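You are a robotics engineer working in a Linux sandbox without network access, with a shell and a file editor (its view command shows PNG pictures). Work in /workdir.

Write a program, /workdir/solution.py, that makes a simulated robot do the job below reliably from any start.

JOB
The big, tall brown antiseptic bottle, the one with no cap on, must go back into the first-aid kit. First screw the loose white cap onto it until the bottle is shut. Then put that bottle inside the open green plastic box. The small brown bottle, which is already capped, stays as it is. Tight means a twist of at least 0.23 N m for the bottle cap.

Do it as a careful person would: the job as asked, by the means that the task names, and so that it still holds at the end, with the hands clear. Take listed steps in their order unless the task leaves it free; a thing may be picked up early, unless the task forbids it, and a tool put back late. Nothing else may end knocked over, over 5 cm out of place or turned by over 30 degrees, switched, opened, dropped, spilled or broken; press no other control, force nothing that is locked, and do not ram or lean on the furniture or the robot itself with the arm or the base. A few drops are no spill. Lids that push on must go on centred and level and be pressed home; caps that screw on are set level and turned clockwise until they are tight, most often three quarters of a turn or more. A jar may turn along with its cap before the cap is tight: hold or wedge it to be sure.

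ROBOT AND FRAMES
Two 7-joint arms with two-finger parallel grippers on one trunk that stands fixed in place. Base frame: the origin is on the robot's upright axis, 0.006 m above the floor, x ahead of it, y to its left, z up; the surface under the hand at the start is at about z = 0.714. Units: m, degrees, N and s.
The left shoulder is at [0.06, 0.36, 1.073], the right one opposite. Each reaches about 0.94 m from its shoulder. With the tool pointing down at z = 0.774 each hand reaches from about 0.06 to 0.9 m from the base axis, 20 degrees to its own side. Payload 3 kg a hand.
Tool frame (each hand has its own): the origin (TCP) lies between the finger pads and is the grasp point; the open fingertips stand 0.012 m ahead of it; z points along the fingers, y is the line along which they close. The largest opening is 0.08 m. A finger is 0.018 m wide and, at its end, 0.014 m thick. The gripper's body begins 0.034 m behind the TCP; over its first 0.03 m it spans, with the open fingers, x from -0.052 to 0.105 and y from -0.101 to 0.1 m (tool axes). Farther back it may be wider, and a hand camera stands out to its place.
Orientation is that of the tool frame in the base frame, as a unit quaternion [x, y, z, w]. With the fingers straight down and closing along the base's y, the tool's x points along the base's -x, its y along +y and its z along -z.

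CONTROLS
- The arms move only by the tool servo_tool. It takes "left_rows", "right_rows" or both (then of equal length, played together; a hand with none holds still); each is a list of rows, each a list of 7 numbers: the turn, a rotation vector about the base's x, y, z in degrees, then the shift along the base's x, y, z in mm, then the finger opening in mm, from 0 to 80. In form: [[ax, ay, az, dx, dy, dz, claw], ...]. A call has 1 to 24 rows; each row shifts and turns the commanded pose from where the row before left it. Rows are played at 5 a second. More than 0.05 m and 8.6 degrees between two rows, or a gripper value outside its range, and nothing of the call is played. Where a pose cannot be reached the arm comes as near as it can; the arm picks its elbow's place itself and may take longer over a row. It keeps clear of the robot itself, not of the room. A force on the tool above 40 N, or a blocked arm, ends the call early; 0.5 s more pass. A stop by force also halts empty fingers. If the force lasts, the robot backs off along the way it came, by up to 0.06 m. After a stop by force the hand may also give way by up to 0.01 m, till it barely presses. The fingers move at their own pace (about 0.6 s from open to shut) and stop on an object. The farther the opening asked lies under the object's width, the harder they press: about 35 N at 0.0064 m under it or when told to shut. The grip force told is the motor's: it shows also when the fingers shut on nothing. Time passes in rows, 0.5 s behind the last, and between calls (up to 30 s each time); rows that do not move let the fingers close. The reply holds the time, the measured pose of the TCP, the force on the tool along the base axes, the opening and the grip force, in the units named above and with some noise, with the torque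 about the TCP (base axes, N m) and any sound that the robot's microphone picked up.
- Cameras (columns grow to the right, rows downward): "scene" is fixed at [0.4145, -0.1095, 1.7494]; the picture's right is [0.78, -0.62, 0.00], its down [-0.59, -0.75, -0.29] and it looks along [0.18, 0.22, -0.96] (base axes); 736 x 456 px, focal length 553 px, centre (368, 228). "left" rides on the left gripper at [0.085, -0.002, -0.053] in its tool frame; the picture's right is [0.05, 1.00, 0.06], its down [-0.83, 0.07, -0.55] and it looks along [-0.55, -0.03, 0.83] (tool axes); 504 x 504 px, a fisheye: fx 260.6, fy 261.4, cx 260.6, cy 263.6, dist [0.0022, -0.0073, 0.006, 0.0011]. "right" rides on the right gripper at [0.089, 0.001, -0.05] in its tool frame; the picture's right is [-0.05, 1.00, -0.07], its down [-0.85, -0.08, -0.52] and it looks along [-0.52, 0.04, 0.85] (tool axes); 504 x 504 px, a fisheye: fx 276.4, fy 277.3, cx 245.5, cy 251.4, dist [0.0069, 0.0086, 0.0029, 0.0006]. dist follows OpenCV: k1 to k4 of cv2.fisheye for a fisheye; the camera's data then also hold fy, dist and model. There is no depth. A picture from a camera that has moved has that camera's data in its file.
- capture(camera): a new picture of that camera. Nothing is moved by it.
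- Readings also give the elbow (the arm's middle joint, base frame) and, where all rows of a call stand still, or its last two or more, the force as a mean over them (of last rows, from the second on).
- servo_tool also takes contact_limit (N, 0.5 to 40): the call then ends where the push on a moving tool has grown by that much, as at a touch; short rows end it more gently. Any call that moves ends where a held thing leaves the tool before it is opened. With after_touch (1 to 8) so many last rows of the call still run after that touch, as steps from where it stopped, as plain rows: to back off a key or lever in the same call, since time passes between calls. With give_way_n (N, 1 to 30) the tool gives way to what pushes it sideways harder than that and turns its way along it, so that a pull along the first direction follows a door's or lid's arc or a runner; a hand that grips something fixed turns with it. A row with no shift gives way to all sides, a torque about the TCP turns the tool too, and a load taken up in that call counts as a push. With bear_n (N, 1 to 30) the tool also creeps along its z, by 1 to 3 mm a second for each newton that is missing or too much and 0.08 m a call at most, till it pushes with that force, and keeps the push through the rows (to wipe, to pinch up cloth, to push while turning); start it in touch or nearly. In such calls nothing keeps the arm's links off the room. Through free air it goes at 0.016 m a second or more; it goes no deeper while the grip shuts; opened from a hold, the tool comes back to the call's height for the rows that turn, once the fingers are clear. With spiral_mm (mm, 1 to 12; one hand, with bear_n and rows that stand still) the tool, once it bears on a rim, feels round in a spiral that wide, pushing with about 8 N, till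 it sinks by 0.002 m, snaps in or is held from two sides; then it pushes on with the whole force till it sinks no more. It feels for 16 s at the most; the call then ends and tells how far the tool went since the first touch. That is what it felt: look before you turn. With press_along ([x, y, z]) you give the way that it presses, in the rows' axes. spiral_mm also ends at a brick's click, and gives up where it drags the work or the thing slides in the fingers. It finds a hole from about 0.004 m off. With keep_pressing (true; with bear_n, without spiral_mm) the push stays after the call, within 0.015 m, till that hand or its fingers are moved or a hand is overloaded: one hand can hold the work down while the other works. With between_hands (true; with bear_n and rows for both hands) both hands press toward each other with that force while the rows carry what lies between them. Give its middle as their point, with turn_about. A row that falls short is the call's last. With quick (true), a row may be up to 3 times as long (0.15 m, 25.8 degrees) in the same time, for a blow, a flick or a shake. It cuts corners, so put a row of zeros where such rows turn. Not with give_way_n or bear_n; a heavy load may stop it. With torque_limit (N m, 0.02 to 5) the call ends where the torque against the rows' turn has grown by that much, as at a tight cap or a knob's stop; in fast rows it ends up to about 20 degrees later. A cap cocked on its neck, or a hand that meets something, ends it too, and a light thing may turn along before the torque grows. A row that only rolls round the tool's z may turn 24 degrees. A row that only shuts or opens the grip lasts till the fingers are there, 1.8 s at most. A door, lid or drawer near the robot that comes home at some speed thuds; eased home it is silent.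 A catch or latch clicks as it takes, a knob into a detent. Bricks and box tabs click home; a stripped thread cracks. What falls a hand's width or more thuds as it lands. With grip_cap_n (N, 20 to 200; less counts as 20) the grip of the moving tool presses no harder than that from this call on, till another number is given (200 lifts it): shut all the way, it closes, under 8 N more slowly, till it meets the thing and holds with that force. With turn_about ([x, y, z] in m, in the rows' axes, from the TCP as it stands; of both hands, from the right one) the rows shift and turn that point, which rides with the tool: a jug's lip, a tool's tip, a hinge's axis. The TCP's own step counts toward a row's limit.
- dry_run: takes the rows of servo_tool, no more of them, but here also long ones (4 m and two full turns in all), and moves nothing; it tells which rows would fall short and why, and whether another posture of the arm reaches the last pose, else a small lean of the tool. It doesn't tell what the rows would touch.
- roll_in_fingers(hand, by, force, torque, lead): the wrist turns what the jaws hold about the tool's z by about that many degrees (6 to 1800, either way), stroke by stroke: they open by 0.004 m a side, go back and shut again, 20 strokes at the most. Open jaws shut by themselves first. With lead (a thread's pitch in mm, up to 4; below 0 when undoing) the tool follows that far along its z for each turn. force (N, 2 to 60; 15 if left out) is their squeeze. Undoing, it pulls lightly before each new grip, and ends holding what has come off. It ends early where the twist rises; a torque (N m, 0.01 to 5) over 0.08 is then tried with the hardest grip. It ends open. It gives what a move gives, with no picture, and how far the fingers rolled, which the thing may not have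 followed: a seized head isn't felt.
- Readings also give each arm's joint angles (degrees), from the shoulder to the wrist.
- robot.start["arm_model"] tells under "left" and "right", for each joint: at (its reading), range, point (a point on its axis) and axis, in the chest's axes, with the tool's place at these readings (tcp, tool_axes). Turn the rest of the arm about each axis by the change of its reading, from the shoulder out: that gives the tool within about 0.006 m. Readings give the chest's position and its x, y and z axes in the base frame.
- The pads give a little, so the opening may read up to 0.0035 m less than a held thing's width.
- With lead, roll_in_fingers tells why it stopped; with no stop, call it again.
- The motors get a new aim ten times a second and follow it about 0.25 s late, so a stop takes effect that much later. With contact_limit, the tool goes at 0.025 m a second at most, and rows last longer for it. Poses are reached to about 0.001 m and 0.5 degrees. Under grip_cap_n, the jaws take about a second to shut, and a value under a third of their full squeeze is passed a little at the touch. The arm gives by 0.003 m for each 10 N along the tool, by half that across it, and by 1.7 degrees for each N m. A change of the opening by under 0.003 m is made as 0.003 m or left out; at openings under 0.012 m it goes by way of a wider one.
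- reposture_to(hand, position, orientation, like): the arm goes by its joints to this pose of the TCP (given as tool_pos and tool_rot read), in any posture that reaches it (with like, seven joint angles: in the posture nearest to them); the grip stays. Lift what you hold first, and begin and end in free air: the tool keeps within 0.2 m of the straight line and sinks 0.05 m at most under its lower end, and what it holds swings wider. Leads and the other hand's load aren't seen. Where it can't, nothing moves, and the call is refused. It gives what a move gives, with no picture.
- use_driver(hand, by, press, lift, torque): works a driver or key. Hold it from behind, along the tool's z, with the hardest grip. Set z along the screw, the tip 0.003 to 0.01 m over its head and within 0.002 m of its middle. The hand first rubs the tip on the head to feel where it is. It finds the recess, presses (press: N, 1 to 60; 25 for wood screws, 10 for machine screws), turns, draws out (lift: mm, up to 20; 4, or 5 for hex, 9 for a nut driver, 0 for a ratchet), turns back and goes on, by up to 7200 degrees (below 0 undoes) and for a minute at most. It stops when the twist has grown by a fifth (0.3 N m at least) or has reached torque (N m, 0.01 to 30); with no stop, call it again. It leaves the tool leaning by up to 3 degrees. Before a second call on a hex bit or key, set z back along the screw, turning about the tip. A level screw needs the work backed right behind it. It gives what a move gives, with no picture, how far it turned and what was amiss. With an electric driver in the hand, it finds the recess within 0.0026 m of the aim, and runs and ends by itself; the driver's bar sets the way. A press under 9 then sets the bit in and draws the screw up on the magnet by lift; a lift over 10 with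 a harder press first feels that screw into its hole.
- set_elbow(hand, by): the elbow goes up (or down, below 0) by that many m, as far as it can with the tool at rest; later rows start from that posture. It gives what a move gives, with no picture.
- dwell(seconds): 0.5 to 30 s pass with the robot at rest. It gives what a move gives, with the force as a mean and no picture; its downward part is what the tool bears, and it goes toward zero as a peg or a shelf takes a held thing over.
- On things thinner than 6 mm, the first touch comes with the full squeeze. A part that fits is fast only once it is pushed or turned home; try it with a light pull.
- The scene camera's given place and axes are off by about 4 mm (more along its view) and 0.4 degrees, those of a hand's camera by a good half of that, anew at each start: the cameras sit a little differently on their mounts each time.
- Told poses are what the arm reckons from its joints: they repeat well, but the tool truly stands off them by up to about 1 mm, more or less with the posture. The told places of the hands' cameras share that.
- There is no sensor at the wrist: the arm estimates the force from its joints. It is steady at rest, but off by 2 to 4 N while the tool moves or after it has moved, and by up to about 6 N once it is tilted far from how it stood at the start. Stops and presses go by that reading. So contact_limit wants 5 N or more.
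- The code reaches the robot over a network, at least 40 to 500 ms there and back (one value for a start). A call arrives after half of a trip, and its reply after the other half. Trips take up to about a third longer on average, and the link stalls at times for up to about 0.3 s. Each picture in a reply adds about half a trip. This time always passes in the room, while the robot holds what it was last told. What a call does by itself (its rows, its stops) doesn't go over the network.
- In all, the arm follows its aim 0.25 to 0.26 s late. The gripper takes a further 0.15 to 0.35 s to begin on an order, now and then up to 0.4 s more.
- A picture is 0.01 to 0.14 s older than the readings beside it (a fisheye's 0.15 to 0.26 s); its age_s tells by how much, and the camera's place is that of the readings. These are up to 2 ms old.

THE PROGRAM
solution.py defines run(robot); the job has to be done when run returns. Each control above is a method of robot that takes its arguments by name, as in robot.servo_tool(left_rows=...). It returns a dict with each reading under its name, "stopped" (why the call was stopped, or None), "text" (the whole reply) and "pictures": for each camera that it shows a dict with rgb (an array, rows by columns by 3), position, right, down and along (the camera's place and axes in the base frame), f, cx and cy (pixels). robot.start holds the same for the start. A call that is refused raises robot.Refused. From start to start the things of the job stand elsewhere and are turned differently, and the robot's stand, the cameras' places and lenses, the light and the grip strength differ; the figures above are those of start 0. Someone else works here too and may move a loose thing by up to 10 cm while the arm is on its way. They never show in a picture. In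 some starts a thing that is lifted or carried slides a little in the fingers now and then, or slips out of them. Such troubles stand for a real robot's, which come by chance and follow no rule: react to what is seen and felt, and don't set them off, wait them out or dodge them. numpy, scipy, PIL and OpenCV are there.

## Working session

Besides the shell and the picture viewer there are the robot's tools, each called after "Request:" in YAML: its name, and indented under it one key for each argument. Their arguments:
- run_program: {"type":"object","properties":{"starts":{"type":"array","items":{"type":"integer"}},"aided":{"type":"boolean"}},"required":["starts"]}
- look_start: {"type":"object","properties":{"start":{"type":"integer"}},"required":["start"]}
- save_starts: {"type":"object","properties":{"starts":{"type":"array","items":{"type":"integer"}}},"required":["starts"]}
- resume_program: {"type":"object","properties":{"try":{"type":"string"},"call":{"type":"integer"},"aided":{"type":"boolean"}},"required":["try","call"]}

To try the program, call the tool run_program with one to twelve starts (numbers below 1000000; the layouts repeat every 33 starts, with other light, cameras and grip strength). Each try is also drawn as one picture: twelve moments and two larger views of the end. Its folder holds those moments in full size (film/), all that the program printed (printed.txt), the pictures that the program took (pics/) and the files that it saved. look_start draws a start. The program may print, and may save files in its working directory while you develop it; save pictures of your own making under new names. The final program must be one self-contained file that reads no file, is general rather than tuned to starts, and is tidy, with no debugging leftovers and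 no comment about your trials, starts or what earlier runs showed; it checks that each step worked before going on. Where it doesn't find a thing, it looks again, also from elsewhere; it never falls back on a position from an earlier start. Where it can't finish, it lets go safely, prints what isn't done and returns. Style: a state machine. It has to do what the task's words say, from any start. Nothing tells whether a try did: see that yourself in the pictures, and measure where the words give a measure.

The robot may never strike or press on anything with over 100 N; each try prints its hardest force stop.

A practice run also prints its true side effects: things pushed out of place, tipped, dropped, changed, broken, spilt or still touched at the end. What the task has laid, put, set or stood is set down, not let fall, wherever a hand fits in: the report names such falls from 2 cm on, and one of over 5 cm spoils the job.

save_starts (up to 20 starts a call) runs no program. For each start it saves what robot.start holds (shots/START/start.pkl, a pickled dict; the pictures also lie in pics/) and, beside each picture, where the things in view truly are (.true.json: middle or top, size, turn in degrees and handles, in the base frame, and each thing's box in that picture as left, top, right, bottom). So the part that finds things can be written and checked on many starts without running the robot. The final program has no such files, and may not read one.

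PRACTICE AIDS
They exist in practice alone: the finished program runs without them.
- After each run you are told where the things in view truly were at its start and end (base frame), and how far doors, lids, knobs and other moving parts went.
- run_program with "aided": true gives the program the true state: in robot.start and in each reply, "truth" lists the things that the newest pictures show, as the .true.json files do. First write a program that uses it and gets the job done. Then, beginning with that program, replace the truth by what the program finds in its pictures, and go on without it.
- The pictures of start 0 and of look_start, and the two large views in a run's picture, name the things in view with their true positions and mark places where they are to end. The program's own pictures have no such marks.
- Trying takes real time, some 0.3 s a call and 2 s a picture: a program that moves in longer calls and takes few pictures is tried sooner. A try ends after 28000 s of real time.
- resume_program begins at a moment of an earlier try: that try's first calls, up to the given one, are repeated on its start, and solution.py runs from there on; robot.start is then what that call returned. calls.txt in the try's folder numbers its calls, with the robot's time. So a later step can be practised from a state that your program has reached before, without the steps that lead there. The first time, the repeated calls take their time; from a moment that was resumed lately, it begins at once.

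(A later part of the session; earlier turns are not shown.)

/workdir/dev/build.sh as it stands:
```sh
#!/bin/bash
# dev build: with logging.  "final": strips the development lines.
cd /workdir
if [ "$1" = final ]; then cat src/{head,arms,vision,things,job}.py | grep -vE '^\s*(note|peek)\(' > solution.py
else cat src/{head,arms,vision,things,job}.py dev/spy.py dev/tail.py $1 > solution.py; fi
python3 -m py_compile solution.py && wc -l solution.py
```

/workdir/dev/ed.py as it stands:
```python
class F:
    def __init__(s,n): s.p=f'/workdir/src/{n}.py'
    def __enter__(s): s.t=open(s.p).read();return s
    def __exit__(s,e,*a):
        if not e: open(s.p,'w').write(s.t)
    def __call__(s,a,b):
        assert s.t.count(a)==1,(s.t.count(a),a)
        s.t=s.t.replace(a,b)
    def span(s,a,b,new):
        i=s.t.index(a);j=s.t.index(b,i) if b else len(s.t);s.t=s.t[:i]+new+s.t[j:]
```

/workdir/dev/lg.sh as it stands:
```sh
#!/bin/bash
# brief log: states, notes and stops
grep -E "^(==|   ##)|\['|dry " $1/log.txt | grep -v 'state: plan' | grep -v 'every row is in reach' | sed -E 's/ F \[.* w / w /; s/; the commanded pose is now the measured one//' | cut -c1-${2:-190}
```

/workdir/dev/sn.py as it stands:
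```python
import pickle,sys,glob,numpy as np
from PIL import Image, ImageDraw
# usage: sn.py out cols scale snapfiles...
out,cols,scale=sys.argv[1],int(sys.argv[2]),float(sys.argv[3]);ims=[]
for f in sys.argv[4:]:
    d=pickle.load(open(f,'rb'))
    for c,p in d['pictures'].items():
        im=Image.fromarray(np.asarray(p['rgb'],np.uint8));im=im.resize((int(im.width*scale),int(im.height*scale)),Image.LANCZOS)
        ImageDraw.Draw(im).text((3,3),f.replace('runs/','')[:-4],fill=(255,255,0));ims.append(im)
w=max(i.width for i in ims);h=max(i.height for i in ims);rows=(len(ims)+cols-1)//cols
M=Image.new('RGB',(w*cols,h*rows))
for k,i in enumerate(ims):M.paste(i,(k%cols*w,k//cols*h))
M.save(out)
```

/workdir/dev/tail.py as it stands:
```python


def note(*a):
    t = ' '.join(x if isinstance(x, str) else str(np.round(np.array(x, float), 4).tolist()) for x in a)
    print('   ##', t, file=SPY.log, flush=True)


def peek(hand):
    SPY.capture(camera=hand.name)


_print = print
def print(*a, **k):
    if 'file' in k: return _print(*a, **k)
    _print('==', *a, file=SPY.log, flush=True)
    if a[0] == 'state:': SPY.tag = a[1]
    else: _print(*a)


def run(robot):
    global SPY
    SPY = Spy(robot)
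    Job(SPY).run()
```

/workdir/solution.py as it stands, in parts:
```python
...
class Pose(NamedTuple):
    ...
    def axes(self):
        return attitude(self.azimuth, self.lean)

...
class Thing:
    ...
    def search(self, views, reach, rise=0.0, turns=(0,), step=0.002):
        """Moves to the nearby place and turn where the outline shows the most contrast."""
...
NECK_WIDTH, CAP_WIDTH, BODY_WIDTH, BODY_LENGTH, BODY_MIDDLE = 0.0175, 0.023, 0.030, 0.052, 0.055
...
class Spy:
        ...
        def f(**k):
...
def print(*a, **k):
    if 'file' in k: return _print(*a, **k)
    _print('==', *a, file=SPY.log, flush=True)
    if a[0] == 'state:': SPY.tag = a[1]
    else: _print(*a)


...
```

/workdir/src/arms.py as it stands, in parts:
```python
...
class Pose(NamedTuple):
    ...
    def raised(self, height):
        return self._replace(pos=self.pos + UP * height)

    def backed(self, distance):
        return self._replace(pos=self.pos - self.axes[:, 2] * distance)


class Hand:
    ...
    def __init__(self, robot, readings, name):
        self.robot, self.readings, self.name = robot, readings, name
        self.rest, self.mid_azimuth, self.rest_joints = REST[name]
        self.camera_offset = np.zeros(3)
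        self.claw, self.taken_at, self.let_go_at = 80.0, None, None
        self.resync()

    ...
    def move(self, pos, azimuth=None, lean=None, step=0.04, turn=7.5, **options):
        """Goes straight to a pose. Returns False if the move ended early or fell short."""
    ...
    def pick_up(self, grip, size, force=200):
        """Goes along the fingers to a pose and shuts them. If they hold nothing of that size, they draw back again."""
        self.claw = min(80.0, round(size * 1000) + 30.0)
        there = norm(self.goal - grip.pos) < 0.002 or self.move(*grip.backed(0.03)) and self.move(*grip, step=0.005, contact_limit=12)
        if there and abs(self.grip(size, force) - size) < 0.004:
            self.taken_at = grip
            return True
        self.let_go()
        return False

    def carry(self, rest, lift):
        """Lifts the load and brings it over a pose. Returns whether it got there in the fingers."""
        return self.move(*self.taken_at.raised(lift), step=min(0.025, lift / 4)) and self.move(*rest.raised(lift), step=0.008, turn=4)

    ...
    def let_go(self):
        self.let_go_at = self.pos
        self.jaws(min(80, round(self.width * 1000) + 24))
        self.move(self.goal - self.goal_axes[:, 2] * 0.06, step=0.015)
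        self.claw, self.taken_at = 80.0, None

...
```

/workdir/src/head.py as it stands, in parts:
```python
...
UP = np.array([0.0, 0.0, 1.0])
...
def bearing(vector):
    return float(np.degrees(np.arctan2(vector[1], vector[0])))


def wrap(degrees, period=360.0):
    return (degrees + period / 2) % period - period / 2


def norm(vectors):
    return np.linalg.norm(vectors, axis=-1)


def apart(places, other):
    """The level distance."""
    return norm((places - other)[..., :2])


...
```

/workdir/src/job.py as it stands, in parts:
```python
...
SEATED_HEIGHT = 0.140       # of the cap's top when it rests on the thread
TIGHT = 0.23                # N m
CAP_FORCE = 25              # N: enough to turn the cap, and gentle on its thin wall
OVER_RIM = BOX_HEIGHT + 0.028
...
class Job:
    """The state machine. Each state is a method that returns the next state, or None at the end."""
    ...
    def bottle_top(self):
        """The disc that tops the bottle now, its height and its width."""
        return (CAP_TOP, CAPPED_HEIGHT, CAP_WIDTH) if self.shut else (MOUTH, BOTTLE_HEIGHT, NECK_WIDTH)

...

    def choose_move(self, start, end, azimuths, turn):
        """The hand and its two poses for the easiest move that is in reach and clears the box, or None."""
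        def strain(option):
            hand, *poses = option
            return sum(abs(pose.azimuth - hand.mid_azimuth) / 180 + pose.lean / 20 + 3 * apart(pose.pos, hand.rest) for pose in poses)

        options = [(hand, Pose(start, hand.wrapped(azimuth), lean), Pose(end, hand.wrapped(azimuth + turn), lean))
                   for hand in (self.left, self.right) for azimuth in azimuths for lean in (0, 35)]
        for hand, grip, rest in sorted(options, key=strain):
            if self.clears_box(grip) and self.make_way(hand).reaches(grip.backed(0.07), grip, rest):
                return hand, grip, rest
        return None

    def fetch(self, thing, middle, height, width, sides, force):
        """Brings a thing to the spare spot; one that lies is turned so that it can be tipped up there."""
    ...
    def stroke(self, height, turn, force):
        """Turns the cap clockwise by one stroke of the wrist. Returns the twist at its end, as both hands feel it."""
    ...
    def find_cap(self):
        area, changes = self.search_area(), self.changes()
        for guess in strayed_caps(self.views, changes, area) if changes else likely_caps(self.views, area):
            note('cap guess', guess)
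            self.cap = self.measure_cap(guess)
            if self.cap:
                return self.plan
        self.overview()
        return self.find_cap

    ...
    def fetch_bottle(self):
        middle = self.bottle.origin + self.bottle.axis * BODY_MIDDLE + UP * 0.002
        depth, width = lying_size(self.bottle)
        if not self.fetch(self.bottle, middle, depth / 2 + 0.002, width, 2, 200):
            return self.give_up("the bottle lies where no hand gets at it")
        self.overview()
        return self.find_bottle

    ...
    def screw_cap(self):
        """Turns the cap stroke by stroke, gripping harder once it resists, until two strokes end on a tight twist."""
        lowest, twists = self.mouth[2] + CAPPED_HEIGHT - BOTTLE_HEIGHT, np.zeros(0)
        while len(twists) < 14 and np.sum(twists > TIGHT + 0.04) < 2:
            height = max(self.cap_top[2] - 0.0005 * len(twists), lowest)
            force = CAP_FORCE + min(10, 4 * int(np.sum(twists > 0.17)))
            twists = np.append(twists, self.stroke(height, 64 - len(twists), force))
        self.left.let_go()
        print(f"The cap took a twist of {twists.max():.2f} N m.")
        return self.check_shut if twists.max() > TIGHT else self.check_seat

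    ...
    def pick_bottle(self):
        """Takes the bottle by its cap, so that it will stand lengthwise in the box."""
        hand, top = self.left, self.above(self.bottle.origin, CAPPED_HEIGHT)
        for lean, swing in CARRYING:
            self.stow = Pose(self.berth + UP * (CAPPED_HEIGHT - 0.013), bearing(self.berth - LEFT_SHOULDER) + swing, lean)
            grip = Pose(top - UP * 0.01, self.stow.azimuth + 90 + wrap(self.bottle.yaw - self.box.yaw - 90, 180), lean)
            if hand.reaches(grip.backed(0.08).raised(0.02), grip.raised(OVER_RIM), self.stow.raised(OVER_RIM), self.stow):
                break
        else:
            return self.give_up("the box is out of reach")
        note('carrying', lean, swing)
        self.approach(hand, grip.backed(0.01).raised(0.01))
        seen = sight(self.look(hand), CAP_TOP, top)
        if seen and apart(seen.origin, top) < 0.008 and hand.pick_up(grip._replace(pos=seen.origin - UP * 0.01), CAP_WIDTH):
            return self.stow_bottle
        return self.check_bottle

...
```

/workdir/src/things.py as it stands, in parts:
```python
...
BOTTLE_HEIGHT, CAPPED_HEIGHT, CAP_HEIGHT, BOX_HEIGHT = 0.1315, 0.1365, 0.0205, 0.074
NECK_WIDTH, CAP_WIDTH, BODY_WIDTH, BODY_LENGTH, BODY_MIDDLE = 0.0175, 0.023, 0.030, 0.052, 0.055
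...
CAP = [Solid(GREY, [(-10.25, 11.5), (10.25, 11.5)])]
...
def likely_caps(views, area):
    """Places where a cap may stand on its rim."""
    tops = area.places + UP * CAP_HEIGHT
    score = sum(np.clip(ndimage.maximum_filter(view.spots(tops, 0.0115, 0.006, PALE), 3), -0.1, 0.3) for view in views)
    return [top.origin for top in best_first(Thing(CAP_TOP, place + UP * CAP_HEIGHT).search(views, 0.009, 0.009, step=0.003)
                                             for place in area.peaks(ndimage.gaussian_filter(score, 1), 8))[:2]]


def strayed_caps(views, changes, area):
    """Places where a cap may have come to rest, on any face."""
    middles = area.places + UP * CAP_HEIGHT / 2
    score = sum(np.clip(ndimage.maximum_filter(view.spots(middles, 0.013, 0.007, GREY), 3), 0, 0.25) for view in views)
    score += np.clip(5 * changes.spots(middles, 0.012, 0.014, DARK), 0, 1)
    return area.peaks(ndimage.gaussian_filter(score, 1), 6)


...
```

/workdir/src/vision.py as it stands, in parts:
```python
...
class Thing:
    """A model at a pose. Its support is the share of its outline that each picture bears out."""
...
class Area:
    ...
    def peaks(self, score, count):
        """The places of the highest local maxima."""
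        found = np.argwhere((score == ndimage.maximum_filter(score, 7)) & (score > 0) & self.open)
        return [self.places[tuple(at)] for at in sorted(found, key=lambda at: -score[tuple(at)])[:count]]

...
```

Request:
run_program:
  starts: [2010,2006,2012,2013,2014,2015,2016,2017,2018,2019,2020,2021]

```text
start 2010: the program crashed; ended at 333 s after 233 calls; force stops 0; side effects: none; picture: runs/019_start2010/film.png
truly, at the start (base frame, m): antiseptic bottle middle [0.283, -0.009, 0.796], turned -52.0 degrees; first-aid box middle [0.77, 0.06, 0.767], turned -87.0 degrees; tablet strip middle [0.622, -0.084, 0.743], turned -135.0 degrees; tablet strip middle [0.62, 0.164, 0.732], turned 18.0 degrees; plaster pack middle [0.615, -0.076, 0.735], turned -135.0 degrees; bottle cap middle [0.51, 0.096, 0.74], turned -103.0 degrees; tape spool middle [0.709, 0.196, 0.743], turned -87.0 degrees; short tablet strip middle [0.705, 0.114, 0.748], turned 93.0 degrees; bottle cap middle [0.686, 0.099, 0.745], turned 3.0 degrees; eye drop carton middle [0.749, 0.192, 0.746], turned -89.0 degrees; cotton wool wad middle [0.729, 0.148, 0.738]; antiseptic bottle middle [0.688, 0.056, 0.745], turned 3.0 degrees; cut tablet strip middle [0.719, 0.087, 0.735], turned -87.0 degrees
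truly, at the end (base frame, m): antiseptic bottle middle [0.588, -0.12, 0.749], turned -130.0 degrees; first-aid box middle [0.77, 0.06, 0.767], turned -87.0 degrees; bottle cap middle [0.634, -0.157, 0.748], turned -129.0 degrees; tablet strip middle [0.632, -0.082, 0.743], turned -139.0 degrees; plaster pack middle [0.618, -0.077, 0.735], turned -135.0 degrees; tube cap middle [0.76, -0.114, 0.741], turned 9.0 degrees; ointment tube middle [0.753, -0.074, 0.736], turned 9.0 degrees; crepe bandage middle [0.805, -0.062, 0.751]; antiseptic bottle middle [0.688, 0.056, 0.745], turned 3.0 degrees; medicine spoon middle [0.743, 0.006, 0.736], turned -85.0 degrees; vitamin strip middle [0.748, 0.045, 0.735], turned -86.0 degrees; empty foil wrapper middle [0.775, 0.029, 0.739], its own corners [[0.742, 0.034, 0.738], [0.753, 0.005, 0.739], [0.807, 0.024, 0.738], [0.797, 0.054, 0.737]], 100% lying open; bottle cap middle [0.686, 0.099, 0.745], turned 3.0 degrees; cut tablet strip middle [0.719, 0.087, 0.735], turned -87.0 degrees; short tablet strip middle [0.705, 0.114, 0.748], turned 93.0 degrees; antacid strip middle [0.831, 0.043, 0.735], turned -76.0 degrees
The cap took a twist of 0.43 N m.
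Traceback (most recent call last):
  File "solution.py", line 1209, in run
    Job(SPY).run()
    ~~~~~~~~~~~~^^
  File "solution.py", line 667, in run
    state = state() if visits[state] <= 12 or state == self.plan else self.give_up(f"{state.__name__} keeps failing")
            ~~~~~^^
  File "solution.py", line 958, in fetch_bottle
    depth, width = lying_size(self.bottle)
                   ^^^^^^^^^^
NameError: name 'lying_size' is not defined

start 2006: the program ran to its end; ended at 353 s after 215 calls; force stops 0; side effects: none; picture: runs/019_start2006/film.png
truly, at the start (base frame, m): antiseptic bottle middle [0.299, -0.118, 0.778], turned -89.0 degrees; first-aid box middle [0.812, -0.064, 0.749], turned -96.0 degrees; tablet strip middle [0.68, -0.18, 0.725], turned -123.0 degrees; plaster pack middle [0.672, -0.173, 0.717], turned -124.0 degrees; bottle cap middle [0.56, 0.012, 0.723], turned -144.0 degrees; tablet strip middle [0.71, 0.064, 0.715], turned -2.0 degrees; tape spool middle [0.772, 0.08, 0.726], turned -96.0 degrees; bottle cap middle [0.734, -0.012, 0.728], turned -5.0 degrees; short tablet strip middle [0.756, 0.0, 0.73], turned 84.0 degrees; ointment tube middle [0.774, -0.193, 0.718], turned 0.0 degrees; cotton wool wad middle [0.782, 0.028, 0.722]; antiseptic bottle middle [0.73, -0.055, 0.728], turned -5.0 degrees; eye drop carton middle [0.811, 0.07, 0.726], turned -98.0 degrees
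truly, at the end (base frame, m): antiseptic bottle middle [0.823, -0.03, 0.781], turned 172.0 degrees; first-aid box middle [0.812, -0.064, 0.749], turned -96.0 degrees
The cap took a twist of 0.41 N m.
Done: the bottle is shut and in the box.

start 2012: the program ran to its end; ended at 278 s after 203 calls; force stops 0; side effects: none; picture: runs/019_start2012/film.png
truly, at the start (base frame, m): antiseptic bottle middle [0.329, -0.032, 0.794], turned -130.0 degrees; first-aid box middle [0.824, 0.117, 0.765], turned -88.0 degrees; bottle cap middle [0.566, 0.142, 0.739], turned -115.0 degrees; tablet strip middle [0.707, 0.23, 0.731], turned 6.0 degrees; tape spool middle [0.766, 0.254, 0.741], turned -88.0 degrees; bottle cap middle [0.741, 0.158, 0.743], turned 2.0 degrees; short tablet strip middle [0.761, 0.173, 0.747], turned 91.0 degrees; cotton wool wad middle [0.784, 0.199, 0.737]; eye drop carton middle [0.806, 0.249, 0.744], turned -90.0 degrees; antiseptic bottle middle [0.742, 0.115, 0.744], turned 2.0 degrees; cut tablet strip middle [0.774, 0.145, 0.734], turned -88.0 degrees; vitamin strip middle [0.802, 0.102, 0.734], turned -87.0 degrees; tablet strip middle [0.714, -0.062, 0.741], turned -65.0 degrees; plaster pack middle [0.705, -0.065, 0.733], turned -66.0 degrees; cotton bud pouch middle [0.881, 0.245, 0.736]; medicine spoon middle [0.796, 0.064, 0.735], turned -87.0 degrees
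truly, at the end (base frame, m): antiseptic bottle middle [0.83, 0.151, 0.797], turned 180.0 degrees; first-aid box middle [0.824, 0.117, 0.765], turned -88.0 degrees; bottle cap middle [0.83, 0.151, 0.856], turned 156.0 degrees; tablet strip middle [0.707, 0.23, 0.731], turned 6.0 degrees; tape spool middle [0.766, 0.254, 0.741], turned -88.0 degrees; bottle cap middle [0.741, 0.158, 0.743], turned 2.0 degrees; short tablet strip middle [0.761, 0.173, 0.747], turned 92.0 degrees
The cap took a twist of 0.38 N m.
Done: the bottle is shut and in the box.

start 2013: the program ran to its end; ended at 380 s after 206 calls; force stops 0; side effects: none; picture: runs/019_start2013/film.png
truly, at the start (base frame, m): antiseptic bottle middle [0.471, 0.049, 0.78], turned 180.0 degrees; first-aid box middle [0.862, 0.1, 0.751], turned -89.0 degrees; bottle cap middle [0.594, 0.132, 0.724], turned -101.0 degrees; tablet strip middle [0.732, -0.057, 0.727], turned -90.0 degrees; plaster pack middle [0.722, -0.056, 0.719], turned -90.0 degrees; tablet strip middle [0.714, 0.216, 0.716], turned 5.0 degrees; tube cap middle [0.843, -0.071, 0.724], turned 6.0 degrees; ointment tube middle [0.839, -0.033, 0.719], turned 6.0 degrees; bottle cap middle [0.78, 0.143, 0.729], turned 1.0 degrees; short tablet strip middle [0.8, 0.157, 0.732], turned 90.0 degrees; antiseptic bottle middle [0.78, 0.1, 0.729], turned 1.0 degrees
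truly, at the end (base frame, m): antiseptic bottle middle [0.87, 0.133, 0.783], turned 179.0 degrees; first-aid box middle [0.862, 0.1, 0.751], turned -89.0 degrees; tablet strip middle [0.714, 0.216, 0.716], turned 5.0 degrees; bottle cap middle [0.87, 0.133, 0.842], turned 171.0 degrees
The cap took a twist of 0.42 N m.
Done: the bottle is shut and in the box.

start 2014: the program ran to its end; ended at 309 s after 208 calls; force stops 0; side effects: none; picture: runs/019_start2014/film.png
truly, at the start (base frame, m): antiseptic bottle middle [0.613, 0.268, 0.783], turned -161.0 degrees; first-aid box middle [0.84, 0.183, 0.754], turned -83.0 degrees; tablet strip middle [0.774, 0.002, 0.73], turned -74.0 degrees; plaster pack middle [0.764, 0.0, 0.722], turned -75.0 degrees; bottle cap middle [0.555, 0.194, 0.727], turned -91.0 degrees; tube cap middle [0.841, 0.012, 0.727], turned 13.0 degrees; antiseptic bottle middle [0.759, 0.174, 0.732], turned 7.0 degrees; ointment tube middle [0.833, 0.048, 0.722], turned 13.0 degrees; medicine spoon middle [0.817, 0.128, 0.723], turned -81.0 degrees; crepe bandage middle [0.883, 0.064, 0.738]; bottle cap middle [0.753, 0.216, 0.732], turned 7.0 degrees; vitamin strip middle [0.82, 0.167, 0.722], turned -82.0 degrees; short tablet strip middle [0.772, 0.233, 0.735], turned 97.0 degrees; empty foil wrapper middle [0.847, 0.153, 0.726], its own corners [[0.814, 0.155, 0.725], [0.827, 0.127, 0.726], [0.88, 0.15, 0.725], [0.867, 0.179, 0.724]], 100% lying open; cut tablet strip middle [0.787, 0.206, 0.722], turned -83.0 degrees
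truly, at the end (base frame, m): antiseptic bottle middle [0.843, 0.217, 0.786], turned -174.0 degrees; first-aid box middle [0.84, 0.183, 0.754], turned -83.0 degrees; bottle cap middle [0.843, 0.217, 0.845], turned 151.0 degrees; tablet strip middle [0.713, 0.285, 0.719], turned 11.0 degrees; bottle cap middle [0.753, 0.216, 0.732], turned 7.0 degrees; tape spool middle [0.77, 0.315, 0.729], turned -83.0 degrees; short tablet strip middle [0.772, 0.233, 0.735], turned 97.0 degrees
The cap took a twist of 0.36 N m.
Done: the bottle is shut and in the box.

start 2015: the program ran to its end; ended at 296 s after 206 calls; force stops 0; side effects: none; picture: runs/019_start2015/film.png
truly, at the start (base frame, m): antiseptic bottle middle [0.464, -0.092, 0.792], turned -167.0 degrees; first-aid box middle [0.775, 0.028, 0.763], turned -90.0 degrees; tablet strip middle [0.663, 0.146, 0.729], turned 3.0 degrees; tape spool middle [0.723, 0.168, 0.74], turned -91.0 degrees; short tablet strip middle [0.714, 0.086, 0.744], turned 89.0 degrees; bottle cap middle [0.694, 0.072, 0.741], turned 0.0 degrees; eye drop carton middle [0.763, 0.161, 0.74], turned -93.0 degrees; cotton wool wad middle [0.74, 0.119, 0.735]; bottle cap middle [0.499, 0.063, 0.736], turned -46.0 degrees; tablet strip middle [0.646, -0.119, 0.739], turned -79.0 degrees; plaster pack middle [0.636, -0.12, 0.731], turned -79.0 degrees; antiseptic bottle middle [0.694, 0.029, 0.741], turned 0.0 degrees; cut tablet strip middle [0.726, 0.058, 0.731], turned -90.0 degrees; tube cap middle [0.754, -0.145, 0.737], turned 5.0 degrees; cotton bud pouch middle [0.838, 0.154, 0.734]; ointment tube middle [0.75, -0.105, 0.732], turned 5.0 degrees
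truly, at the end (base frame, m): antiseptic bottle middle [0.781, 0.062, 0.795], turned 179.0 degrees; first-aid box middle [0.775, 0.028, 0.763], turned -90.0 degrees; bottle cap middle [0.781, 0.062, 0.854], turned -134.0 degrees; tablet strip middle [0.663, 0.146, 0.729], turned 3.0 degrees; tape spool middle [0.723, 0.168, 0.74], turned -91.0 degrees
The cap took a twist of 0.34 N m.
Done: the bottle is shut and in the box.

start 2016: the program ran to its end; ended at 455 s after 271 calls; force stops 0; side effects: none; picture: runs/019_start2016/film.png
truly, at the start (base frame, m): antiseptic bottle middle [0.573, -0.061, 0.795], turned 99.0 degrees; first-aid box middle [0.82, 0.016, 0.766], turned -85.0 degrees; tape spool middle [0.754, 0.149, 0.743], turned -85.0 degrees; tablet strip middle [0.696, 0.121, 0.732], turned 9.0 degrees; eye drop carton middle [0.794, 0.147, 0.744], turned -87.0 degrees; short tablet strip middle [0.753, 0.068, 0.748], turned 95.0 degrees; cotton wool wad middle [0.774, 0.1, 0.739]; bottle cap middle [0.734, 0.051, 0.745], turned 6.0 degrees; tablet strip middle [0.748, -0.184, 0.742], turned -128.0 degrees; plaster pack middle [0.741, -0.177, 0.735], turned -128.0 degrees; bottle cap middle [0.555, 0.044, 0.74], turned -31.0 degrees; cut tablet strip middle [0.768, 0.041, 0.735], turned -84.0 degrees; cotton bud pouch middle [0.87, 0.147, 0.737]; antiseptic bottle middle [0.739, 0.009, 0.745], turned 6.0 degrees
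truly, at the end (base frame, m): antiseptic bottle middle [0.836, 0.051, 0.798], turned 4.0 degrees; first-aid box middle [0.82, 0.016, 0.766], turned -85.0 degrees; tablet strip middle [0.696, 0.121, 0.732], turned 9.0 degrees; tape spool middle [0.754, 0.149, 0.743], turned -85.0 degrees
The cap took a twist of 0.60 N m.
Done: the bottle is shut and in the box.

start 2017: the program ran to its end; ended at 322 s after 215 calls; force stops 0; side effects: none; picture: runs/019_start2017/film.png
truly, at the start (base frame, m): antiseptic bottle middle [0.714, -0.168, 0.777], turned -14.0 degrees; first-aid box middle [0.841, 0.097, 0.748], turned -94.0 degrees; bottle cap middle [0.57, 0.163, 0.721], turned -44.0 degrees; tablet strip middle [0.729, -0.032, 0.724], turned -82.0 degrees; plaster pack middle [0.718, -0.033, 0.716], turned -82.0 degrees; tube cap middle [0.808, -0.072, 0.721], turned 1.0 degrees; tablet strip middle [0.737, 0.222, 0.713], turned -1.0 degrees
truly, at the end (base frame, m): antiseptic bottle middle [0.849, 0.129, 0.78], turned 174.0 degrees; first-aid box middle [0.841, 0.097, 0.748], turned -94.0 degrees; bottle cap middle [0.849, 0.129, 0.839], turned -140.0 degrees
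The cap took a twist of 0.42 N m.
Done: the bottle is shut and in the box.

start 2018: the program ran to its end; ended at 348 s after 210 calls; force stops 0; side effects: none; picture: runs/019_start2018/film.png
truly, at the start (base frame, m): antiseptic bottle middle [0.455, 0.11, 0.782], turned 8.0 degrees; first-aid box middle [0.795, 0.06, 0.753], turned -87.0 degrees; bottle cap middle [0.535, 0.078, 0.726], turned -43.0 degrees; tablet strip middle [0.665, -0.075, 0.729], turned -145.0 degrees; plaster pack middle [0.66, -0.067, 0.721], turned -146.0 degrees; tablet strip middle [0.661, 0.167, 0.718], turned 8.0 degrees; tube cap middle [0.784, -0.113, 0.726], turned 9.0 degrees
truly, at the end (base frame, m): antiseptic bottle middle [0.8, 0.095, 0.785], turned 2.0 degrees; first-aid box middle [0.795, 0.06, 0.753], turned -87.0 degrees; bottle cap middle [0.8, 0.095, 0.844], turned -130.0 degrees; tablet strip middle [0.661, 0.167, 0.718], turned 8.0 degrees; tape spool middle [0.735, 0.196, 0.728], turned -87.0 degrees
The cap took a twist of 0.35 N m.
Done: the bottle is shut and in the box.

start 2019: the program ran to its end; ended at 286 s after 203 calls; force stops 0; side effects: none; picture: runs/019_start2019/film.png
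truly, at the start (base frame, m): antiseptic bottle middle [0.532, -0.199, 0.792], turned 12.0 degrees; first-aid box middle [0.854, 0.116, 0.763], turned -88.0 degrees; bottle cap middle [0.582, 0.136, 0.736], turned -42.0 degrees; tablet strip middle [0.698, 0.215, 0.728], turned -144.0 degrees; bottle cap middle [0.77, 0.156, 0.741], turned 3.0 degrees; antiseptic bottle middle [0.772, 0.113, 0.741], turned 3.0 degrees; short tablet strip middle [0.79, 0.171, 0.744], turned 92.0 degrees; tape spool middle [0.795, 0.253, 0.739], turned -88.0 degrees; cut tablet strip middle [0.803, 0.144, 0.731], turned -87.0 degrees; cotton wool wad middle [0.814, 0.204, 0.734]; tablet strip middle [0.727, -0.028, 0.739], turned -93.0 degrees; plaster pack middle [0.717, -0.027, 0.731], turned -93.0 degrees; eye drop carton middle [0.834, 0.248, 0.742], turned -90.0 degrees; vitamin strip middle [0.832, 0.102, 0.732], turned -87.0 degrees; medicine spoon middle [0.826, 0.063, 0.732], turned -86.0 degrees; empty foil wrapper middle [0.858, 0.085, 0.735], its own corners [[0.826, 0.09, 0.735], [0.836, 0.061, 0.735], [0.891, 0.08, 0.734], [0.88, 0.109, 0.734]], 100% lying open
truly, at the end (base frame, m): antiseptic bottle middle [0.858, 0.15, 0.795], turned 3.0 degrees; first-aid box middle [0.854, 0.116, 0.763], turned -88.0 degrees; tablet strip middle [0.698, 0.215, 0.728], turned -144.0 degrees; bottle cap middle [0.858, 0.15, 0.854], turned -132.0 degrees; tape spool middle [0.795, 0.253, 0.739], turned -88.0 degrees
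The cap took a twist of 0.33 N m.
Done: the bottle is shut and in the box.

start 2020: the program ran to its end; ended at 630 s after 392 calls; force stops 0; side effects: none; picture: runs/019_start2020/film.png
truly, at the start (base frame, m): antiseptic bottle middle [0.452, -0.258, 0.786], turned -56.0 degrees; first-aid box middle [0.811, 0.039, 0.757], turned -87.0 degrees; tablet strip middle [0.693, 0.15, 0.722], turned 6.0 degrees; tape spool middle [0.752, 0.176, 0.732], turned 92.0 degrees; bottle cap middle [0.727, 0.079, 0.735], turned 3.0 degrees; short tablet strip middle [0.747, 0.094, 0.738], turned 92.0 degrees; bottle cap middle [0.529, 0.075, 0.73], turned -47.0 degrees; cotton wool wad middle [0.771, 0.126, 0.728]; eye drop carton middle [0.792, 0.171, 0.734], turned -90.0 degrees; antiseptic bottle middle [0.729, 0.036, 0.735], turned 3.0 degrees; cut tablet strip middle [0.76, 0.066, 0.725], turned -87.0 degrees; vitamin strip middle [0.789, 0.024, 0.725], turned -87.0 degrees; cotton bud pouch middle [0.867, 0.168, 0.727]; tablet strip middle [0.671, -0.076, 0.733], turned -107.0 degrees; empty foil wrapper middle [0.816, 0.008, 0.729], its own corners [[0.783, 0.013, 0.729], [0.794, -0.016, 0.729], [0.848, 0.003, 0.728], [0.838, 0.032, 0.728]], 100% lying open; medicine spoon middle [0.783, -0.015, 0.726], turned -86.0 degrees
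truly, at the end (base frame, m): antiseptic bottle middle [0.814, 0.073, 0.789], turned -178.0 degrees; first-aid box middle [0.811, 0.039, 0.757], turned -87.0 degrees; bottle cap middle [0.814, 0.073, 0.848], turned -139.0 degrees; tablet strip middle [0.693, 0.15, 0.722], turned 6.0 degrees
The cap took a twist of 0.29 N m.
Done: the bottle is shut and in the box.

start 2021: the program ran to its end; ended at 295 s after 202 calls; force stops 0; side effects: none; picture: runs/019_start2021/film.png
truly, at the start (base frame, m): antiseptic bottle middle [0.41, 0.013, 0.779], turned -161.0 degrees; first-aid box middle [0.797, 0.121, 0.75], turned -83.0 degrees; bottle cap middle [0.524, 0.12, 0.724], turned -102.0 degrees; tablet strip middle [0.671, 0.223, 0.716], turned 11.0 degrees; tablet strip middle [0.69, -0.061, 0.727], turned -53.0 degrees; plaster pack middle [0.682, -0.066, 0.719], turned -53.0 degrees; bottle cap middle [0.711, 0.154, 0.728], turned 7.0 degrees; tape spool middle [0.728, 0.253, 0.726], turned -83.0 degrees; short tablet strip middle [0.729, 0.171, 0.731], turned 96.0 degrees
truly, at the end (base frame, m): antiseptic bottle middle [0.802, 0.156, 0.782], turned -176.0 degrees; first-aid box middle [0.797, 0.121, 0.75], turned -83.0 degrees; bottle cap middle [0.802, 0.156, 0.841], turned 171.0 degrees; tablet strip middle [0.671, 0.223, 0.716], turned 11.0 degrees; tape spool middle [0.728, 0.253, 0.726], turned -83.0 degrees; bottle cap middle [0.711, 0.154, 0.728], turned 7.0 degrees; short tablet strip middle [0.729, 0.171, 0.731], turned 96.0 degrees; eye drop carton middle [0.768, 0.251, 0.729], turned -86.0 degrees; cotton wool wad middle [0.749, 0.204, 0.723]
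The cap took a twist of 0.43 N m.
Done: the bottle is shut and in the box.
```

```bash
cd /workdir && python3 - <<'E'
exec(open('/workdir/dev/ed.py').read())
with F('things') as f:
    f('''def likely_fallen_bottles(''','''def lying_size(bottle):
    """How high a lying bottle is, and how wide."""
    return (BODY_LENGTH, BODY_WIDTH) if abs(bottle.axes[2, 0]) > 0.7 else (BODY_WIDTH, BODY_LENGTH)


def likely_fallen_bottles(''')
E
dev/build.sh; python3 -m pyflakes solution.py 2>&1 | head -5
cat > dev/st.sh <<'E'
#!/bin/bash
# one line per try: states, twists, seat, shut, stops
for r in "$@"; do echo -n "${r##*start}: "; python3 - $r/log.txt <<'P'
import sys,re
out=[];tw=[]
for l in open(sys.argv[1]):
    if l.startswith('== state:'):
        s=l.split()[2]
        if tw: out.append(str(tw).replace(' ',''));tw=[]
        if s not in('plan','prepare','find_table','choose_spots'): out.append(s)
    elif '## stroke' in l: tw.append(round(float(l.split()[2])*100))
    elif '## seat' in l: out.append('(z%.0f s%.0f)'%(float(re.findall(r'[-\d.]+',l)[2]),float(l.split()[-1])))
    elif '## shut' in l or '## on neck' in l: out.append('(%.1f)'%float(re.findall(r'[-\d.]+',l)[2]))
    elif '## carrying' in l and '40.0 0.0' not in l: out.append(l[5:].strip())
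    elif 'left the tool' in l: out.append('DROP')
    elif 'out of reach' in l and ' dry ' not in l: out.append('REACH')
    elif 'stopped in' in l and 'contact' not in l and 'spiral' not in l: out.append('STOP')
    elif 'heard' in l: out.append(re.search(r'heard: \w+',l)[0])
t=' '.join(out)
for a,b in(('find_box find_cap find_bottle','F'),('stand_bottle check_bottle','S'),('hold_bottle measure_mouth pick_cap','H'),('choose_berth pick_bottle stow_bottle check_stowed finish','END')): t=t.replace(a,b)
print(t)
P
done
E
chmod +x dev/st.sh; dev/st.sh runs/019_*
```

```text
1214 solution.py
python3.13: No module named pyflakes
2006: F S H seat_cap (z-2 s-0) check_seat (7.6) screw_cap [8,-2,4,5,10,26,35,41] check_shut (3.8) choose_berth pick_bottle REACH stow_bottle check_stowed finish
2010: F REACH S H seat_cap (z-1 s0) check_seat (7.8) screw_cap [1,0,2,6,-7,30,43] check_shut (3.3) choose_berth pick_bottle stow_bottle DROP check_bottle find_bottle fetch_bottle
2012: F S H seat_cap (z-1 s0) check_seat (8.1) screw_cap [1,2,6,1,9,38,30] check_shut (4.0) END
2013: F S H seat_cap (z-1 s0) check_seat (6.9) screw_cap [-5,9,5,-4,1,30,42] check_shut (3.5) END
2014: F S H seat_cap (z-0 s-0) check_seat (7.9) screw_cap [-2,6,10,3,-2,30,25,36] check_shut (4.6) END
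2015: F S H seat_cap (z-1 s2) check_seat (7.6) screw_cap [4,0,0,-5,2,34,30] check_shut (3.9) END
2016: F S H seat_cap (z-1 s0) check_seat (8.1) screw_cap [-4,-1,-2,-3,1,46,60] check_shut (3.7) choose_berth pick_bottle stow_bottle DROP check_bottle choose_berth pick_bottle stow_bottle DROP check_bottle END
2017: F S H seat_cap (z-1 s0) check_seat (8.0) screw_cap [0,0,2,2,-4,40,6,22,42] check_shut (4.3) END
2018: F S H seat_cap (z-1 s0) check_seat (7.5) screw_cap [0,-1,0,2,-2,34,14,28] check_shut (4.0) END
2019: F S H seat_cap (z1 s1) check_seat (8.3) screw_cap [6,4,0,-2,9,33,30] check_shut (3.8) END
2020: F S H seat_cap DROP check_cap H seat_cap DROP check_cap clear_cap fetch_cap check_cap H seat_cap (z-1 s0) check_seat (7.8) screw_cap [4,-2,2,3,-1,14,22,28,26,28] check_shut (4.0) choose_berth pick_bottle stow_bottle DROP check_bottle END
2021: F S H seat_cap (z-0 s0) check_seat (7.6) screw_cap [1,0,6,0,2,34,44] check_shut (3.9) END
```

```bash
cd /workdir && grep -h -B3 -A1 "out of reach" runs/019_start2006/log.txt | cut -c1-420; grep -h "out of reach\|guess" runs/019_start2010/log.txt | cut -c1-420; tail -3 runs/019_start2010/calls.txt | cut -c1-100
python3 - <<'E'
exec(open('/workdir/dev/ed.py').read())
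with F('job') as f:
    f.span('''        """Turns the cap stroke by stroke''','''        self.left.let_go()
        print''','''        """Turns the cap stroke by stroke until it is clearly tight. The grip grows while the pads slip short of that."""
        lowest, twists = self.mouth[2] + CAPPED_HEIGHT - BOTTLE_HEIGHT, np.zeros(0)
        while len(twists) < 14 and np.sum(np.maximum(twists - TIGHT, 0)) < 4 * TWIST_NOISE:
            height = max(self.cap_top[2] - 0.0005 * len(twists), lowest)
            slips = int(np.sum(np.abs(twists - TIGHT) < 2 * TWIST_NOISE))
            twists = np.append(twists, self.stroke(height, 64 - len(twists), CAP_FORCE + min(12, 4 * slips)))
''')
    f('''TIGHT = 0.23                # N m
''','''TIGHT, TWIST_NOISE = 0.23, 0.04     # N m
''')
E
cat > dev/resume_shut.py <<'E'


_ft = Job.find_table
def find_table(self):
    _ft(self)
    self.shut = True; self.cap = Thing(CAP, [0, 0, 0]); self.first_views = list(self.views)
    self.table = TRUE_TABLE
    return self.plan
Job.find_table = find_table
TRUE_TABLE = 0.7295
E
dev/build.sh dev/resume_shut.py
```

```text
190 dry ['left_rows'] every row is in reach
   ## carrying 40.0 0.0
191 303.4 servo l {} [0.7397, 0.0122, 0.9425] F [-0.9, -1.1, 0.1] Tz 0.31 -0.05 w 0.0797 0.0 q [0, 40, 26, 98, -58, 8, -139] 
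192 307.3 servo l {} [0.4373, -0.2413, 0.9421] F [-1.0, 0.2, -1.1] Tz 0.15 -0.1 w 0.0797 0.0 q [66, 68, 1, 30, -30, 109, -48] ['left hand out of reach, approached as far as the arm can: row 14 (row 14: the arm is stretched; short by 0.009 m and 2.0 degrees)']
193 308.6 dwell r {'seconds': 0.5} [0.5598, -0.3604, 1.1205] F [2.0, 0.4, 0.3] Tz -0.08 0.03 w 0.0797 0.0 q [7, -10, -7, 122, -1, 67, -89] 
   ## cap guess [0.511, 0.096, 0.7465]
   ## bottle guess [0.251, 0.19, 0.723] 3.0004 [0.0, 0.0, 1.0]
28 35.1 servo l {} [0.2513, 0.2288, 0.9892] F [1.0, 0.2, -1.6] Tz -0.04 -0.02 w 0.08 0.1 q [80, -82, -50, 173, -50, 86, 15] ["left hand out of reach, approached as far as the arm can: row 5 (row 5: the arm would meet the robot's body; short by 0.014 m and 7.0 degrees)"]
   ## bottle guess [0.251, -0.004, 0.711] 2.9645 [0.0, 0.0, 1.0]
   ## bottle guess [0.612, -0.227, 0.7545] 6.7857 [0.0, 1.0, 0.0]
   ## bottle guess [0.6149, -0.1529, 0.7545] 5.2944 [-0.7071, 0.7071, 0.0]
231 331.3 s servo_tool
232 332.4 s dwell
233 332.5 s capture
1224 solution.py
```

Request:
resume_program:
  try: "019_start2010"
  call: 230

```text
start 2010: the program ran to its end; ended at 1145 s after 481 calls; force stops 0; side effects: none; picture: runs/020_start2010/film.png
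truly, at the start (base frame, m): antiseptic bottle middle [0.283, -0.009, 0.796], turned -52.0 degrees; first-aid box middle [0.77, 0.06, 0.767], turned -87.0 degrees; tablet strip middle [0.622, -0.084, 0.743], turned -135.0 degrees; tablet strip middle [0.62, 0.164, 0.732], turned 18.0 degrees; plaster pack middle [0.615, -0.076, 0.735], turned -135.0 degrees; bottle cap middle [0.51, 0.096, 0.74], turned -103.0 degrees; tape spool middle [0.709, 0.196, 0.743], turned -87.0 degrees; short tablet strip middle [0.705, 0.114, 0.748], turned 93.0 degrees; bottle cap middle [0.686, 0.099, 0.745], turned 3.0 degrees; eye drop carton middle [0.749, 0.192, 0.746], turned -89.0 degrees; cotton wool wad middle [0.729, 0.148, 0.738]; antiseptic bottle middle [0.688, 0.056, 0.745], turned 3.0 degrees; cut tablet strip middle [0.719, 0.087, 0.735], turned -87.0 degrees
truly, at the end (base frame, m): antiseptic bottle middle [0.589, -0.12, 0.749], turned -130.0 degrees; first-aid box middle [0.77, 0.06, 0.767], turned -87.0 degrees; tablet strip middle [0.62, 0.164, 0.732], turned 18.0 degrees; tape spool middle [0.709, 0.196, 0.743], turned -87.0 degrees; bottle cap middle [0.634, -0.158, 0.748], turned -130.0 degrees; eye drop carton middle [0.749, 0.192, 0.746], turned -89.0 degrees; short tablet strip middle [0.705, 0.114, 0.748], turned 93.0 degrees; bottle cap middle [0.686, 0.099, 0.745], turned 3.0 degrees; cotton wool wad middle [0.729, 0.148, 0.738]
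Stopped, as find_bottle keeps failing. Not done:  the bottle is not seen in the box.
```

```bash
cd /workdir && dev/lg.sh runs/020_start2010 | grep -v study | head -32; dev/lg.sh runs/019_start2010 | tail -6; python3 dev/sn.py /tmp/a.png 3 0.85 $(ls runs/019_start2010/snap*find_bottle* | tail -6)
```

```text
== state: prepare
   ## pads [-0.0007, -0.0012, -0.0013] [1.0]
   ## pads [-0.0027, -0.0028, 0.0031] [0.9783]
== state: find_box
   ## box [0.7695, 0.0591, 0.7249] 2.2501 8.2004 [0.7891, 0.7368, 0.7647]
== state: find_table
== state: find_bottle
   ## bottle guess [0.612, -0.225, 0.7555] 6.5957 [0.0, 1.0, 0.0]
   ## fallen [0.6204, -0.2283, 0.7508] [-0.1156, 0.9921, 0.0479] [0.1822, 0.222, 0.1855, 0.2306, 0.1283, 0.126, 0.1896, 0.1047]
   ## bottle guess [0.5314, -0.0925, 0.7445] 5.0536 [0.866, -0.5, 0.0]
   ## fallen [0.537, -0.0792, 0.7488] [0.7838, -0.6202, -0.0317] [0.37, 0.2457, 0.4942, 0.3827, 0.2891, 0.3995, 0.3699, 0.2827]
== state: choose_spots
   ## spots [0.45, -0.1109, 0.7295] [0.45, -0.1109, 0.7295]
== state: fetch_bottle
== state: find_bottle
   ## bottle guess [0.612, -0.225, 0.7555] 6.609 [0.0, 1.0, 0.0]
   ## fallen [0.6225, -0.2269, 0.7517] [-0.1365, 0.9901, 0.0339] [0.2172, 0.2223, 0.1704, 0.2265, 0.1559, 0.1143, 0.1924, 0.1071]
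   ## bottle guess [0.5314, -0.0925, 0.7445] 5.1887 [0.866, -0.5, 0.0]
   ## fallen [0.5368, -0.0792, 0.7489] [0.783, -0.6213, -0.0298] [0.4069, 0.2602, 0.5133, 0.3707, 0.2789, 0.359, 0.4389, 0.2768]
== state: fetch_bottle
== state: find_bottle
   ## bottle guess [0.612, -0.225, 0.7555] 6.5308 [0.0, 1.0, 0.0]
   ## fallen [0.6309, -0.226, 0.7563] [-0.2142, 0.9768, -0.0012] [0.1943, 0.2177, 0.183, 0.2255, 0.1479, 0.1229, 0.1899, 0.1222]
   ## bottle guess [0.5314, -0.0925, 0.7445] 5.376 [0.866, -0.5, 0.0]
   ## fallen [0.5366, -0.0795, 0.7495] [0.7866, -0.6163, -0.038] [0.378, 0.2658, 0.4931, 0.3818, 0.2988, 0.3822, 0.4572, 0.2775]
== state: fetch_bottle
== state: find_bottle
   ## bottle guess [0.612, -0.225, 0.7555] 6.6954 [0.0, 1.0, 0.0]
   ## fallen [0.6079, -0.2324, 0.757] [0.0099, 0.9999, 0.0131] [0.1844, 0.2288, 0.1928, 0.2275, 0.1537, 0.1085, 0.1907, 0.1138]
   ## bottle guess [0.5314, -0.0925, 0.7445] 5.2677 [0.866, -0.5, 0.0]
   ## fallen [0.5368, -0.0788, 0.7491] [0.7808, -0.6238, -0.0352] [0.4125, 0.2568, 0.5016, 0.3808, 0.2485, 0.3755, 0.4197, 0.247]
== state: fetch_bottle
== state: find_bottle
   ## bottle guess [0.612, -0.227, 0.7545] 6.7857 [0.0, 1.0, 0.0]
   ## fallen [0.6301, -0.2263, 0.7566] [-0.2058, 0.9786, -0.0072] [0.2093, 0.2133, 0.1864, 0.2337, 0.1388, 0.1221, 0.194, 0.1304]
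   ## bottle guess [0.6149, -0.1529, 0.7545] 5.2944 [-0.7071, 0.7071, 0.0]
   ## fallen [0.5366, -0.0793, 0.7484] [0.7845, -0.6194, -0.0305] [0.3016, 0.3138, 0.4614, 0.2824, 0.2575, 0.2907, 0.5039, 0.3797]
== state: fetch_bottle
```

View /tmp/a.png

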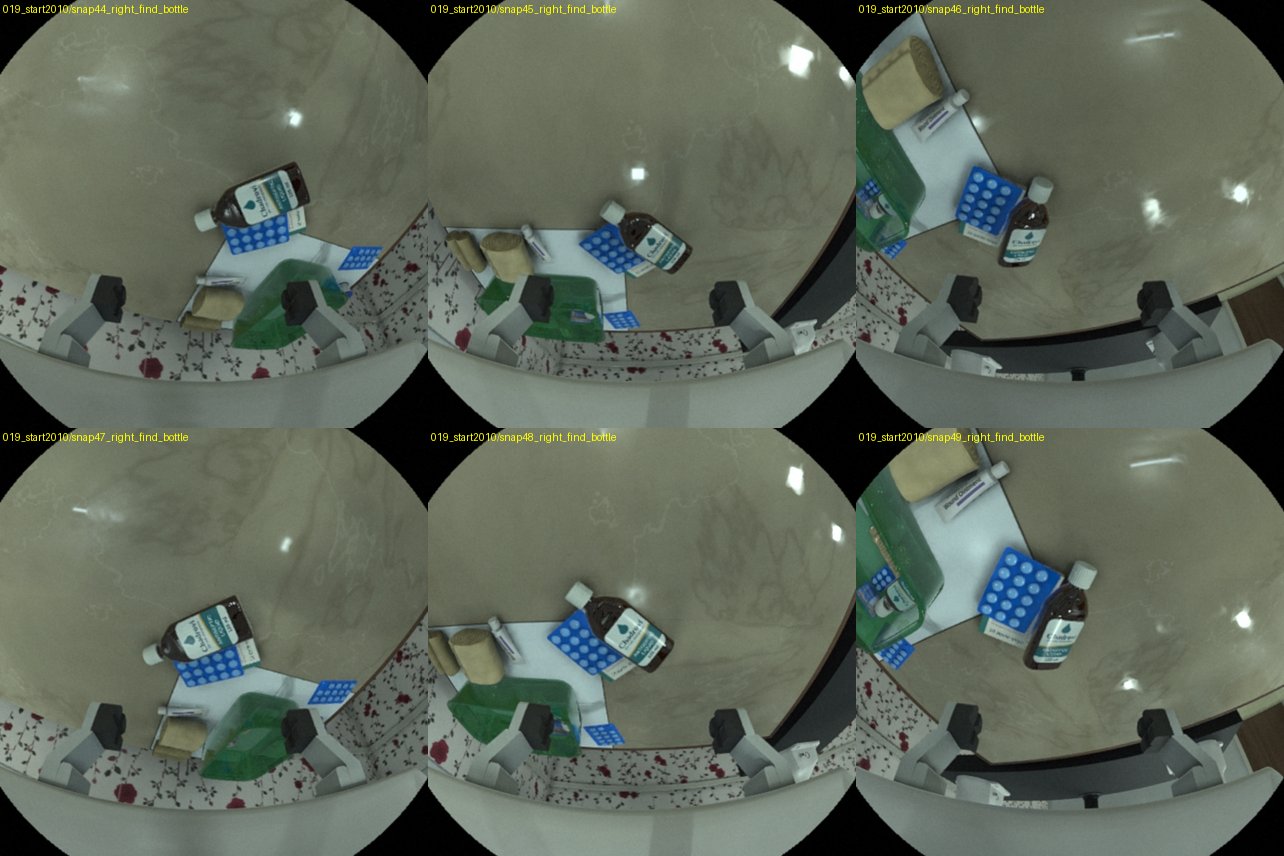

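```bash
cd /workdir && awk '/state: fetch_bottle/{f++} f==1' runs/020_start2010/log.txt | head -14 | cut -c1-330
```

```text
== state: fetch_bottle
35 377.9 servo r {} [0.6304, -0.1385, 0.9604] F [1.5, -2.2, 0.3] Tz -0.11 0.0 w 0.08 0.0 q [-13, 21, 36, 111, -16, 52, -127] 
36 380.6 servo r {} [0.5598, -0.36, 1.1204] F [0.8, -0.5, -0.6] Tz -0.11 -0.09 w 0.08 0.0 q [-27, -11, 25, 122, 5, 67, -94] 
37 382.4 repos r {} [0.5599, -0.36, 1.12] F [-0.8, -1.5, 0.7] Tz 0.03 -0.02 w 0.08 0.0 q [2, -10, -2, 123, 0, 67, -89] 
38 dry ['left_rows'] every row is in reach
39 386.7 servo l {} [0.58, -0.1131, 0.9591] F [2.0, 2.1, 1.5] Tz -0.04 0.03 w 0.0798 0.0 q [29, 34, 16, 87, -10, 60, -170] 
40 388.1 servo l {} [0.5807, -0.1137, 0.8293] F [1.9, 0.6, -0.7] Tz -0.02 0.0 w 0.0798 0.0 q [30, 45, 14, 88, -14, 47, -167] 
41 389.1 servo l {} [0.5802, -0.1134, 0.7788] F [1.4, 1.6, 1.4] Tz 0.05 0.03 w 0.0798 0.1 q [31, 50, 12, 87, -14, 43, -167] 
42 391.4 servo l {'contact': 12} [0.5811, -0.1132, 0.757] F [0.9, 1.2, 1.8] Tz 0.11 0.14 w 0.0798 0.0 q [32, 53, 12, 86, -15, 42, -167] ["stopped in row 7 (left hand): the force on the tool changed by as much as was asked; the commanded pose now lies on the row's line, as far along as th"]
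43 392.2 servo l {'grip_ca': 200} [0.5811, -0.1132, 0.757] F [1.4, 1.0, 2.0] Tz 0.09 0.13 w 0.0798 0.2 q [32, 53, 12, 86, -15, 42, -167] 
44 393.8 servo l {} [0.5794, -0.1131, 0.8158] F [2.4, 0.9, -1.1] Tz -0.03 0.16 w 0.0798 0.0 q [30, 46, 14, 88, -14, 46, -168] 
45 394.6 servo r {} [0.56, -0.3597, 1.1201] F [0.8, 0.0, 0.1] Tz 0.02 -0.05 w 0.08 0.0 q [2, -9, -1, 122, 0, 68, -89] 
46 396.0 servo l {} [0.5794, -0.1138, 0.9583] F [1.1, 1.9, 0.1] Tz -0.06 0.01 w 0.0798 0.0 q [28, 34, 16, 87, -10, 59, -170] 
47 400.2 servo l {} [0.5588, 0.3008, 1.1194] F [0.3, 0.4, -0.6] Tz -0.06 -0.1 w 0.0798 0.0 q [8, -10, -1, 123, 0, 66, -82] 
```

```bash
cd /workdir && python3 - <<'E'
exec(open('/workdir/dev/ed.py').read())
with F('arms') as f:
    f.span('''        there = norm(self.goal''','''    def carry(''','''        if norm(self.goal - grip.pos) > 0.002 and self.move(*grip.backed(0.03)):
            self.move(*grip, step=0.005, contact_limit=12)
        if norm(self.pos - grip.pos) < 0.005 and abs(self.grip(size, force) - size) < 0.004:
            self.taken_at = grip
            return True
        self.missed.append(grip)
        self.let_go()
        return False

''')
    f("self.claw, self.taken_at, self.let_go_at = 80.0, None, None","self.claw, self.taken_at, self.let_go_at, self.missed = 80.0, None, None, []")
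with F('job') as f:
    f('''            return sum(abs(pose.azimuth - hand.mid_azimuth) / 180 + pose.lean / 20 + 3 * apart(pose.pos, hand.rest) for pose in poses)
''','''            return 5 * self.misses(start, poses[0].azimuth) + sum(
                abs(pose.azimuth - hand.mid_azimuth) / 180 + pose.lean / 20 + 3 * apart(pose.pos, hand.rest) for pose in poses)
''')
    f('''    def choose_move(''','''    def misses(self, place, azimuth):
        """How often a grip at that place, with the jaws along that line, has failed."""
        return sum(norm(grip.pos - place) < 0.012 and abs(wrap(grip.azimuth - azimuth, 180)) < 20
                   for grip in self.left.missed + self.right.missed)

    def choose_move(''')
    f('''        middle = self.bottle.origin + self.bottle.axis * BODY_MIDDLE + UP * 0.002
        depth, width = lying_size(self.bottle)
        if not self.fetch(self.bottle, middle, depth / 2 + 0.002, width, 2, 200):
''','''        """Takes the lying bottle by its body or, where that fails, by one of its ends."""
        bottle, (depth, breadth), (_, height, top_width) = self.bottle, lying_size(self.bottle), self.bottle_top()
        holds = [(bottle.origin + bottle.axis * along + UP * 0.002, width)
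                 for along, width in ((BODY_MIDDLE, breadth), (height - 0.011, top_width), (0.015, breadth))]
        place, width = min(holds, key=lambda hold: self.misses(hold[0], bearing(bottle.axis)))
        if not self.fetch(bottle, place, depth / 2 + 0.002, width, 2, 200):
''')
    f("grip.backed(0.08).raised(0.02), grip.raised(OVER_RIM)","grip.backed(0.08).raised(0.045), grip.raised(OVER_RIM)")
    f("        for guess in strayed_caps(self.views, changes, area) if changes else likely_caps(self.views, area):","        for guess in (strayed_caps(self.views, changes, area) if changes else []) + likely_caps(self.views, area):")
with F('things') as f:
    f("return area.peaks(ndimage.gaussian_filter(score, 1), 6)","return area.peaks(ndimage.gaussian_filter(score, 1), 4)")
E
dev/build.sh dev/resume_shut.py
```

```text
1235 solution.py
```

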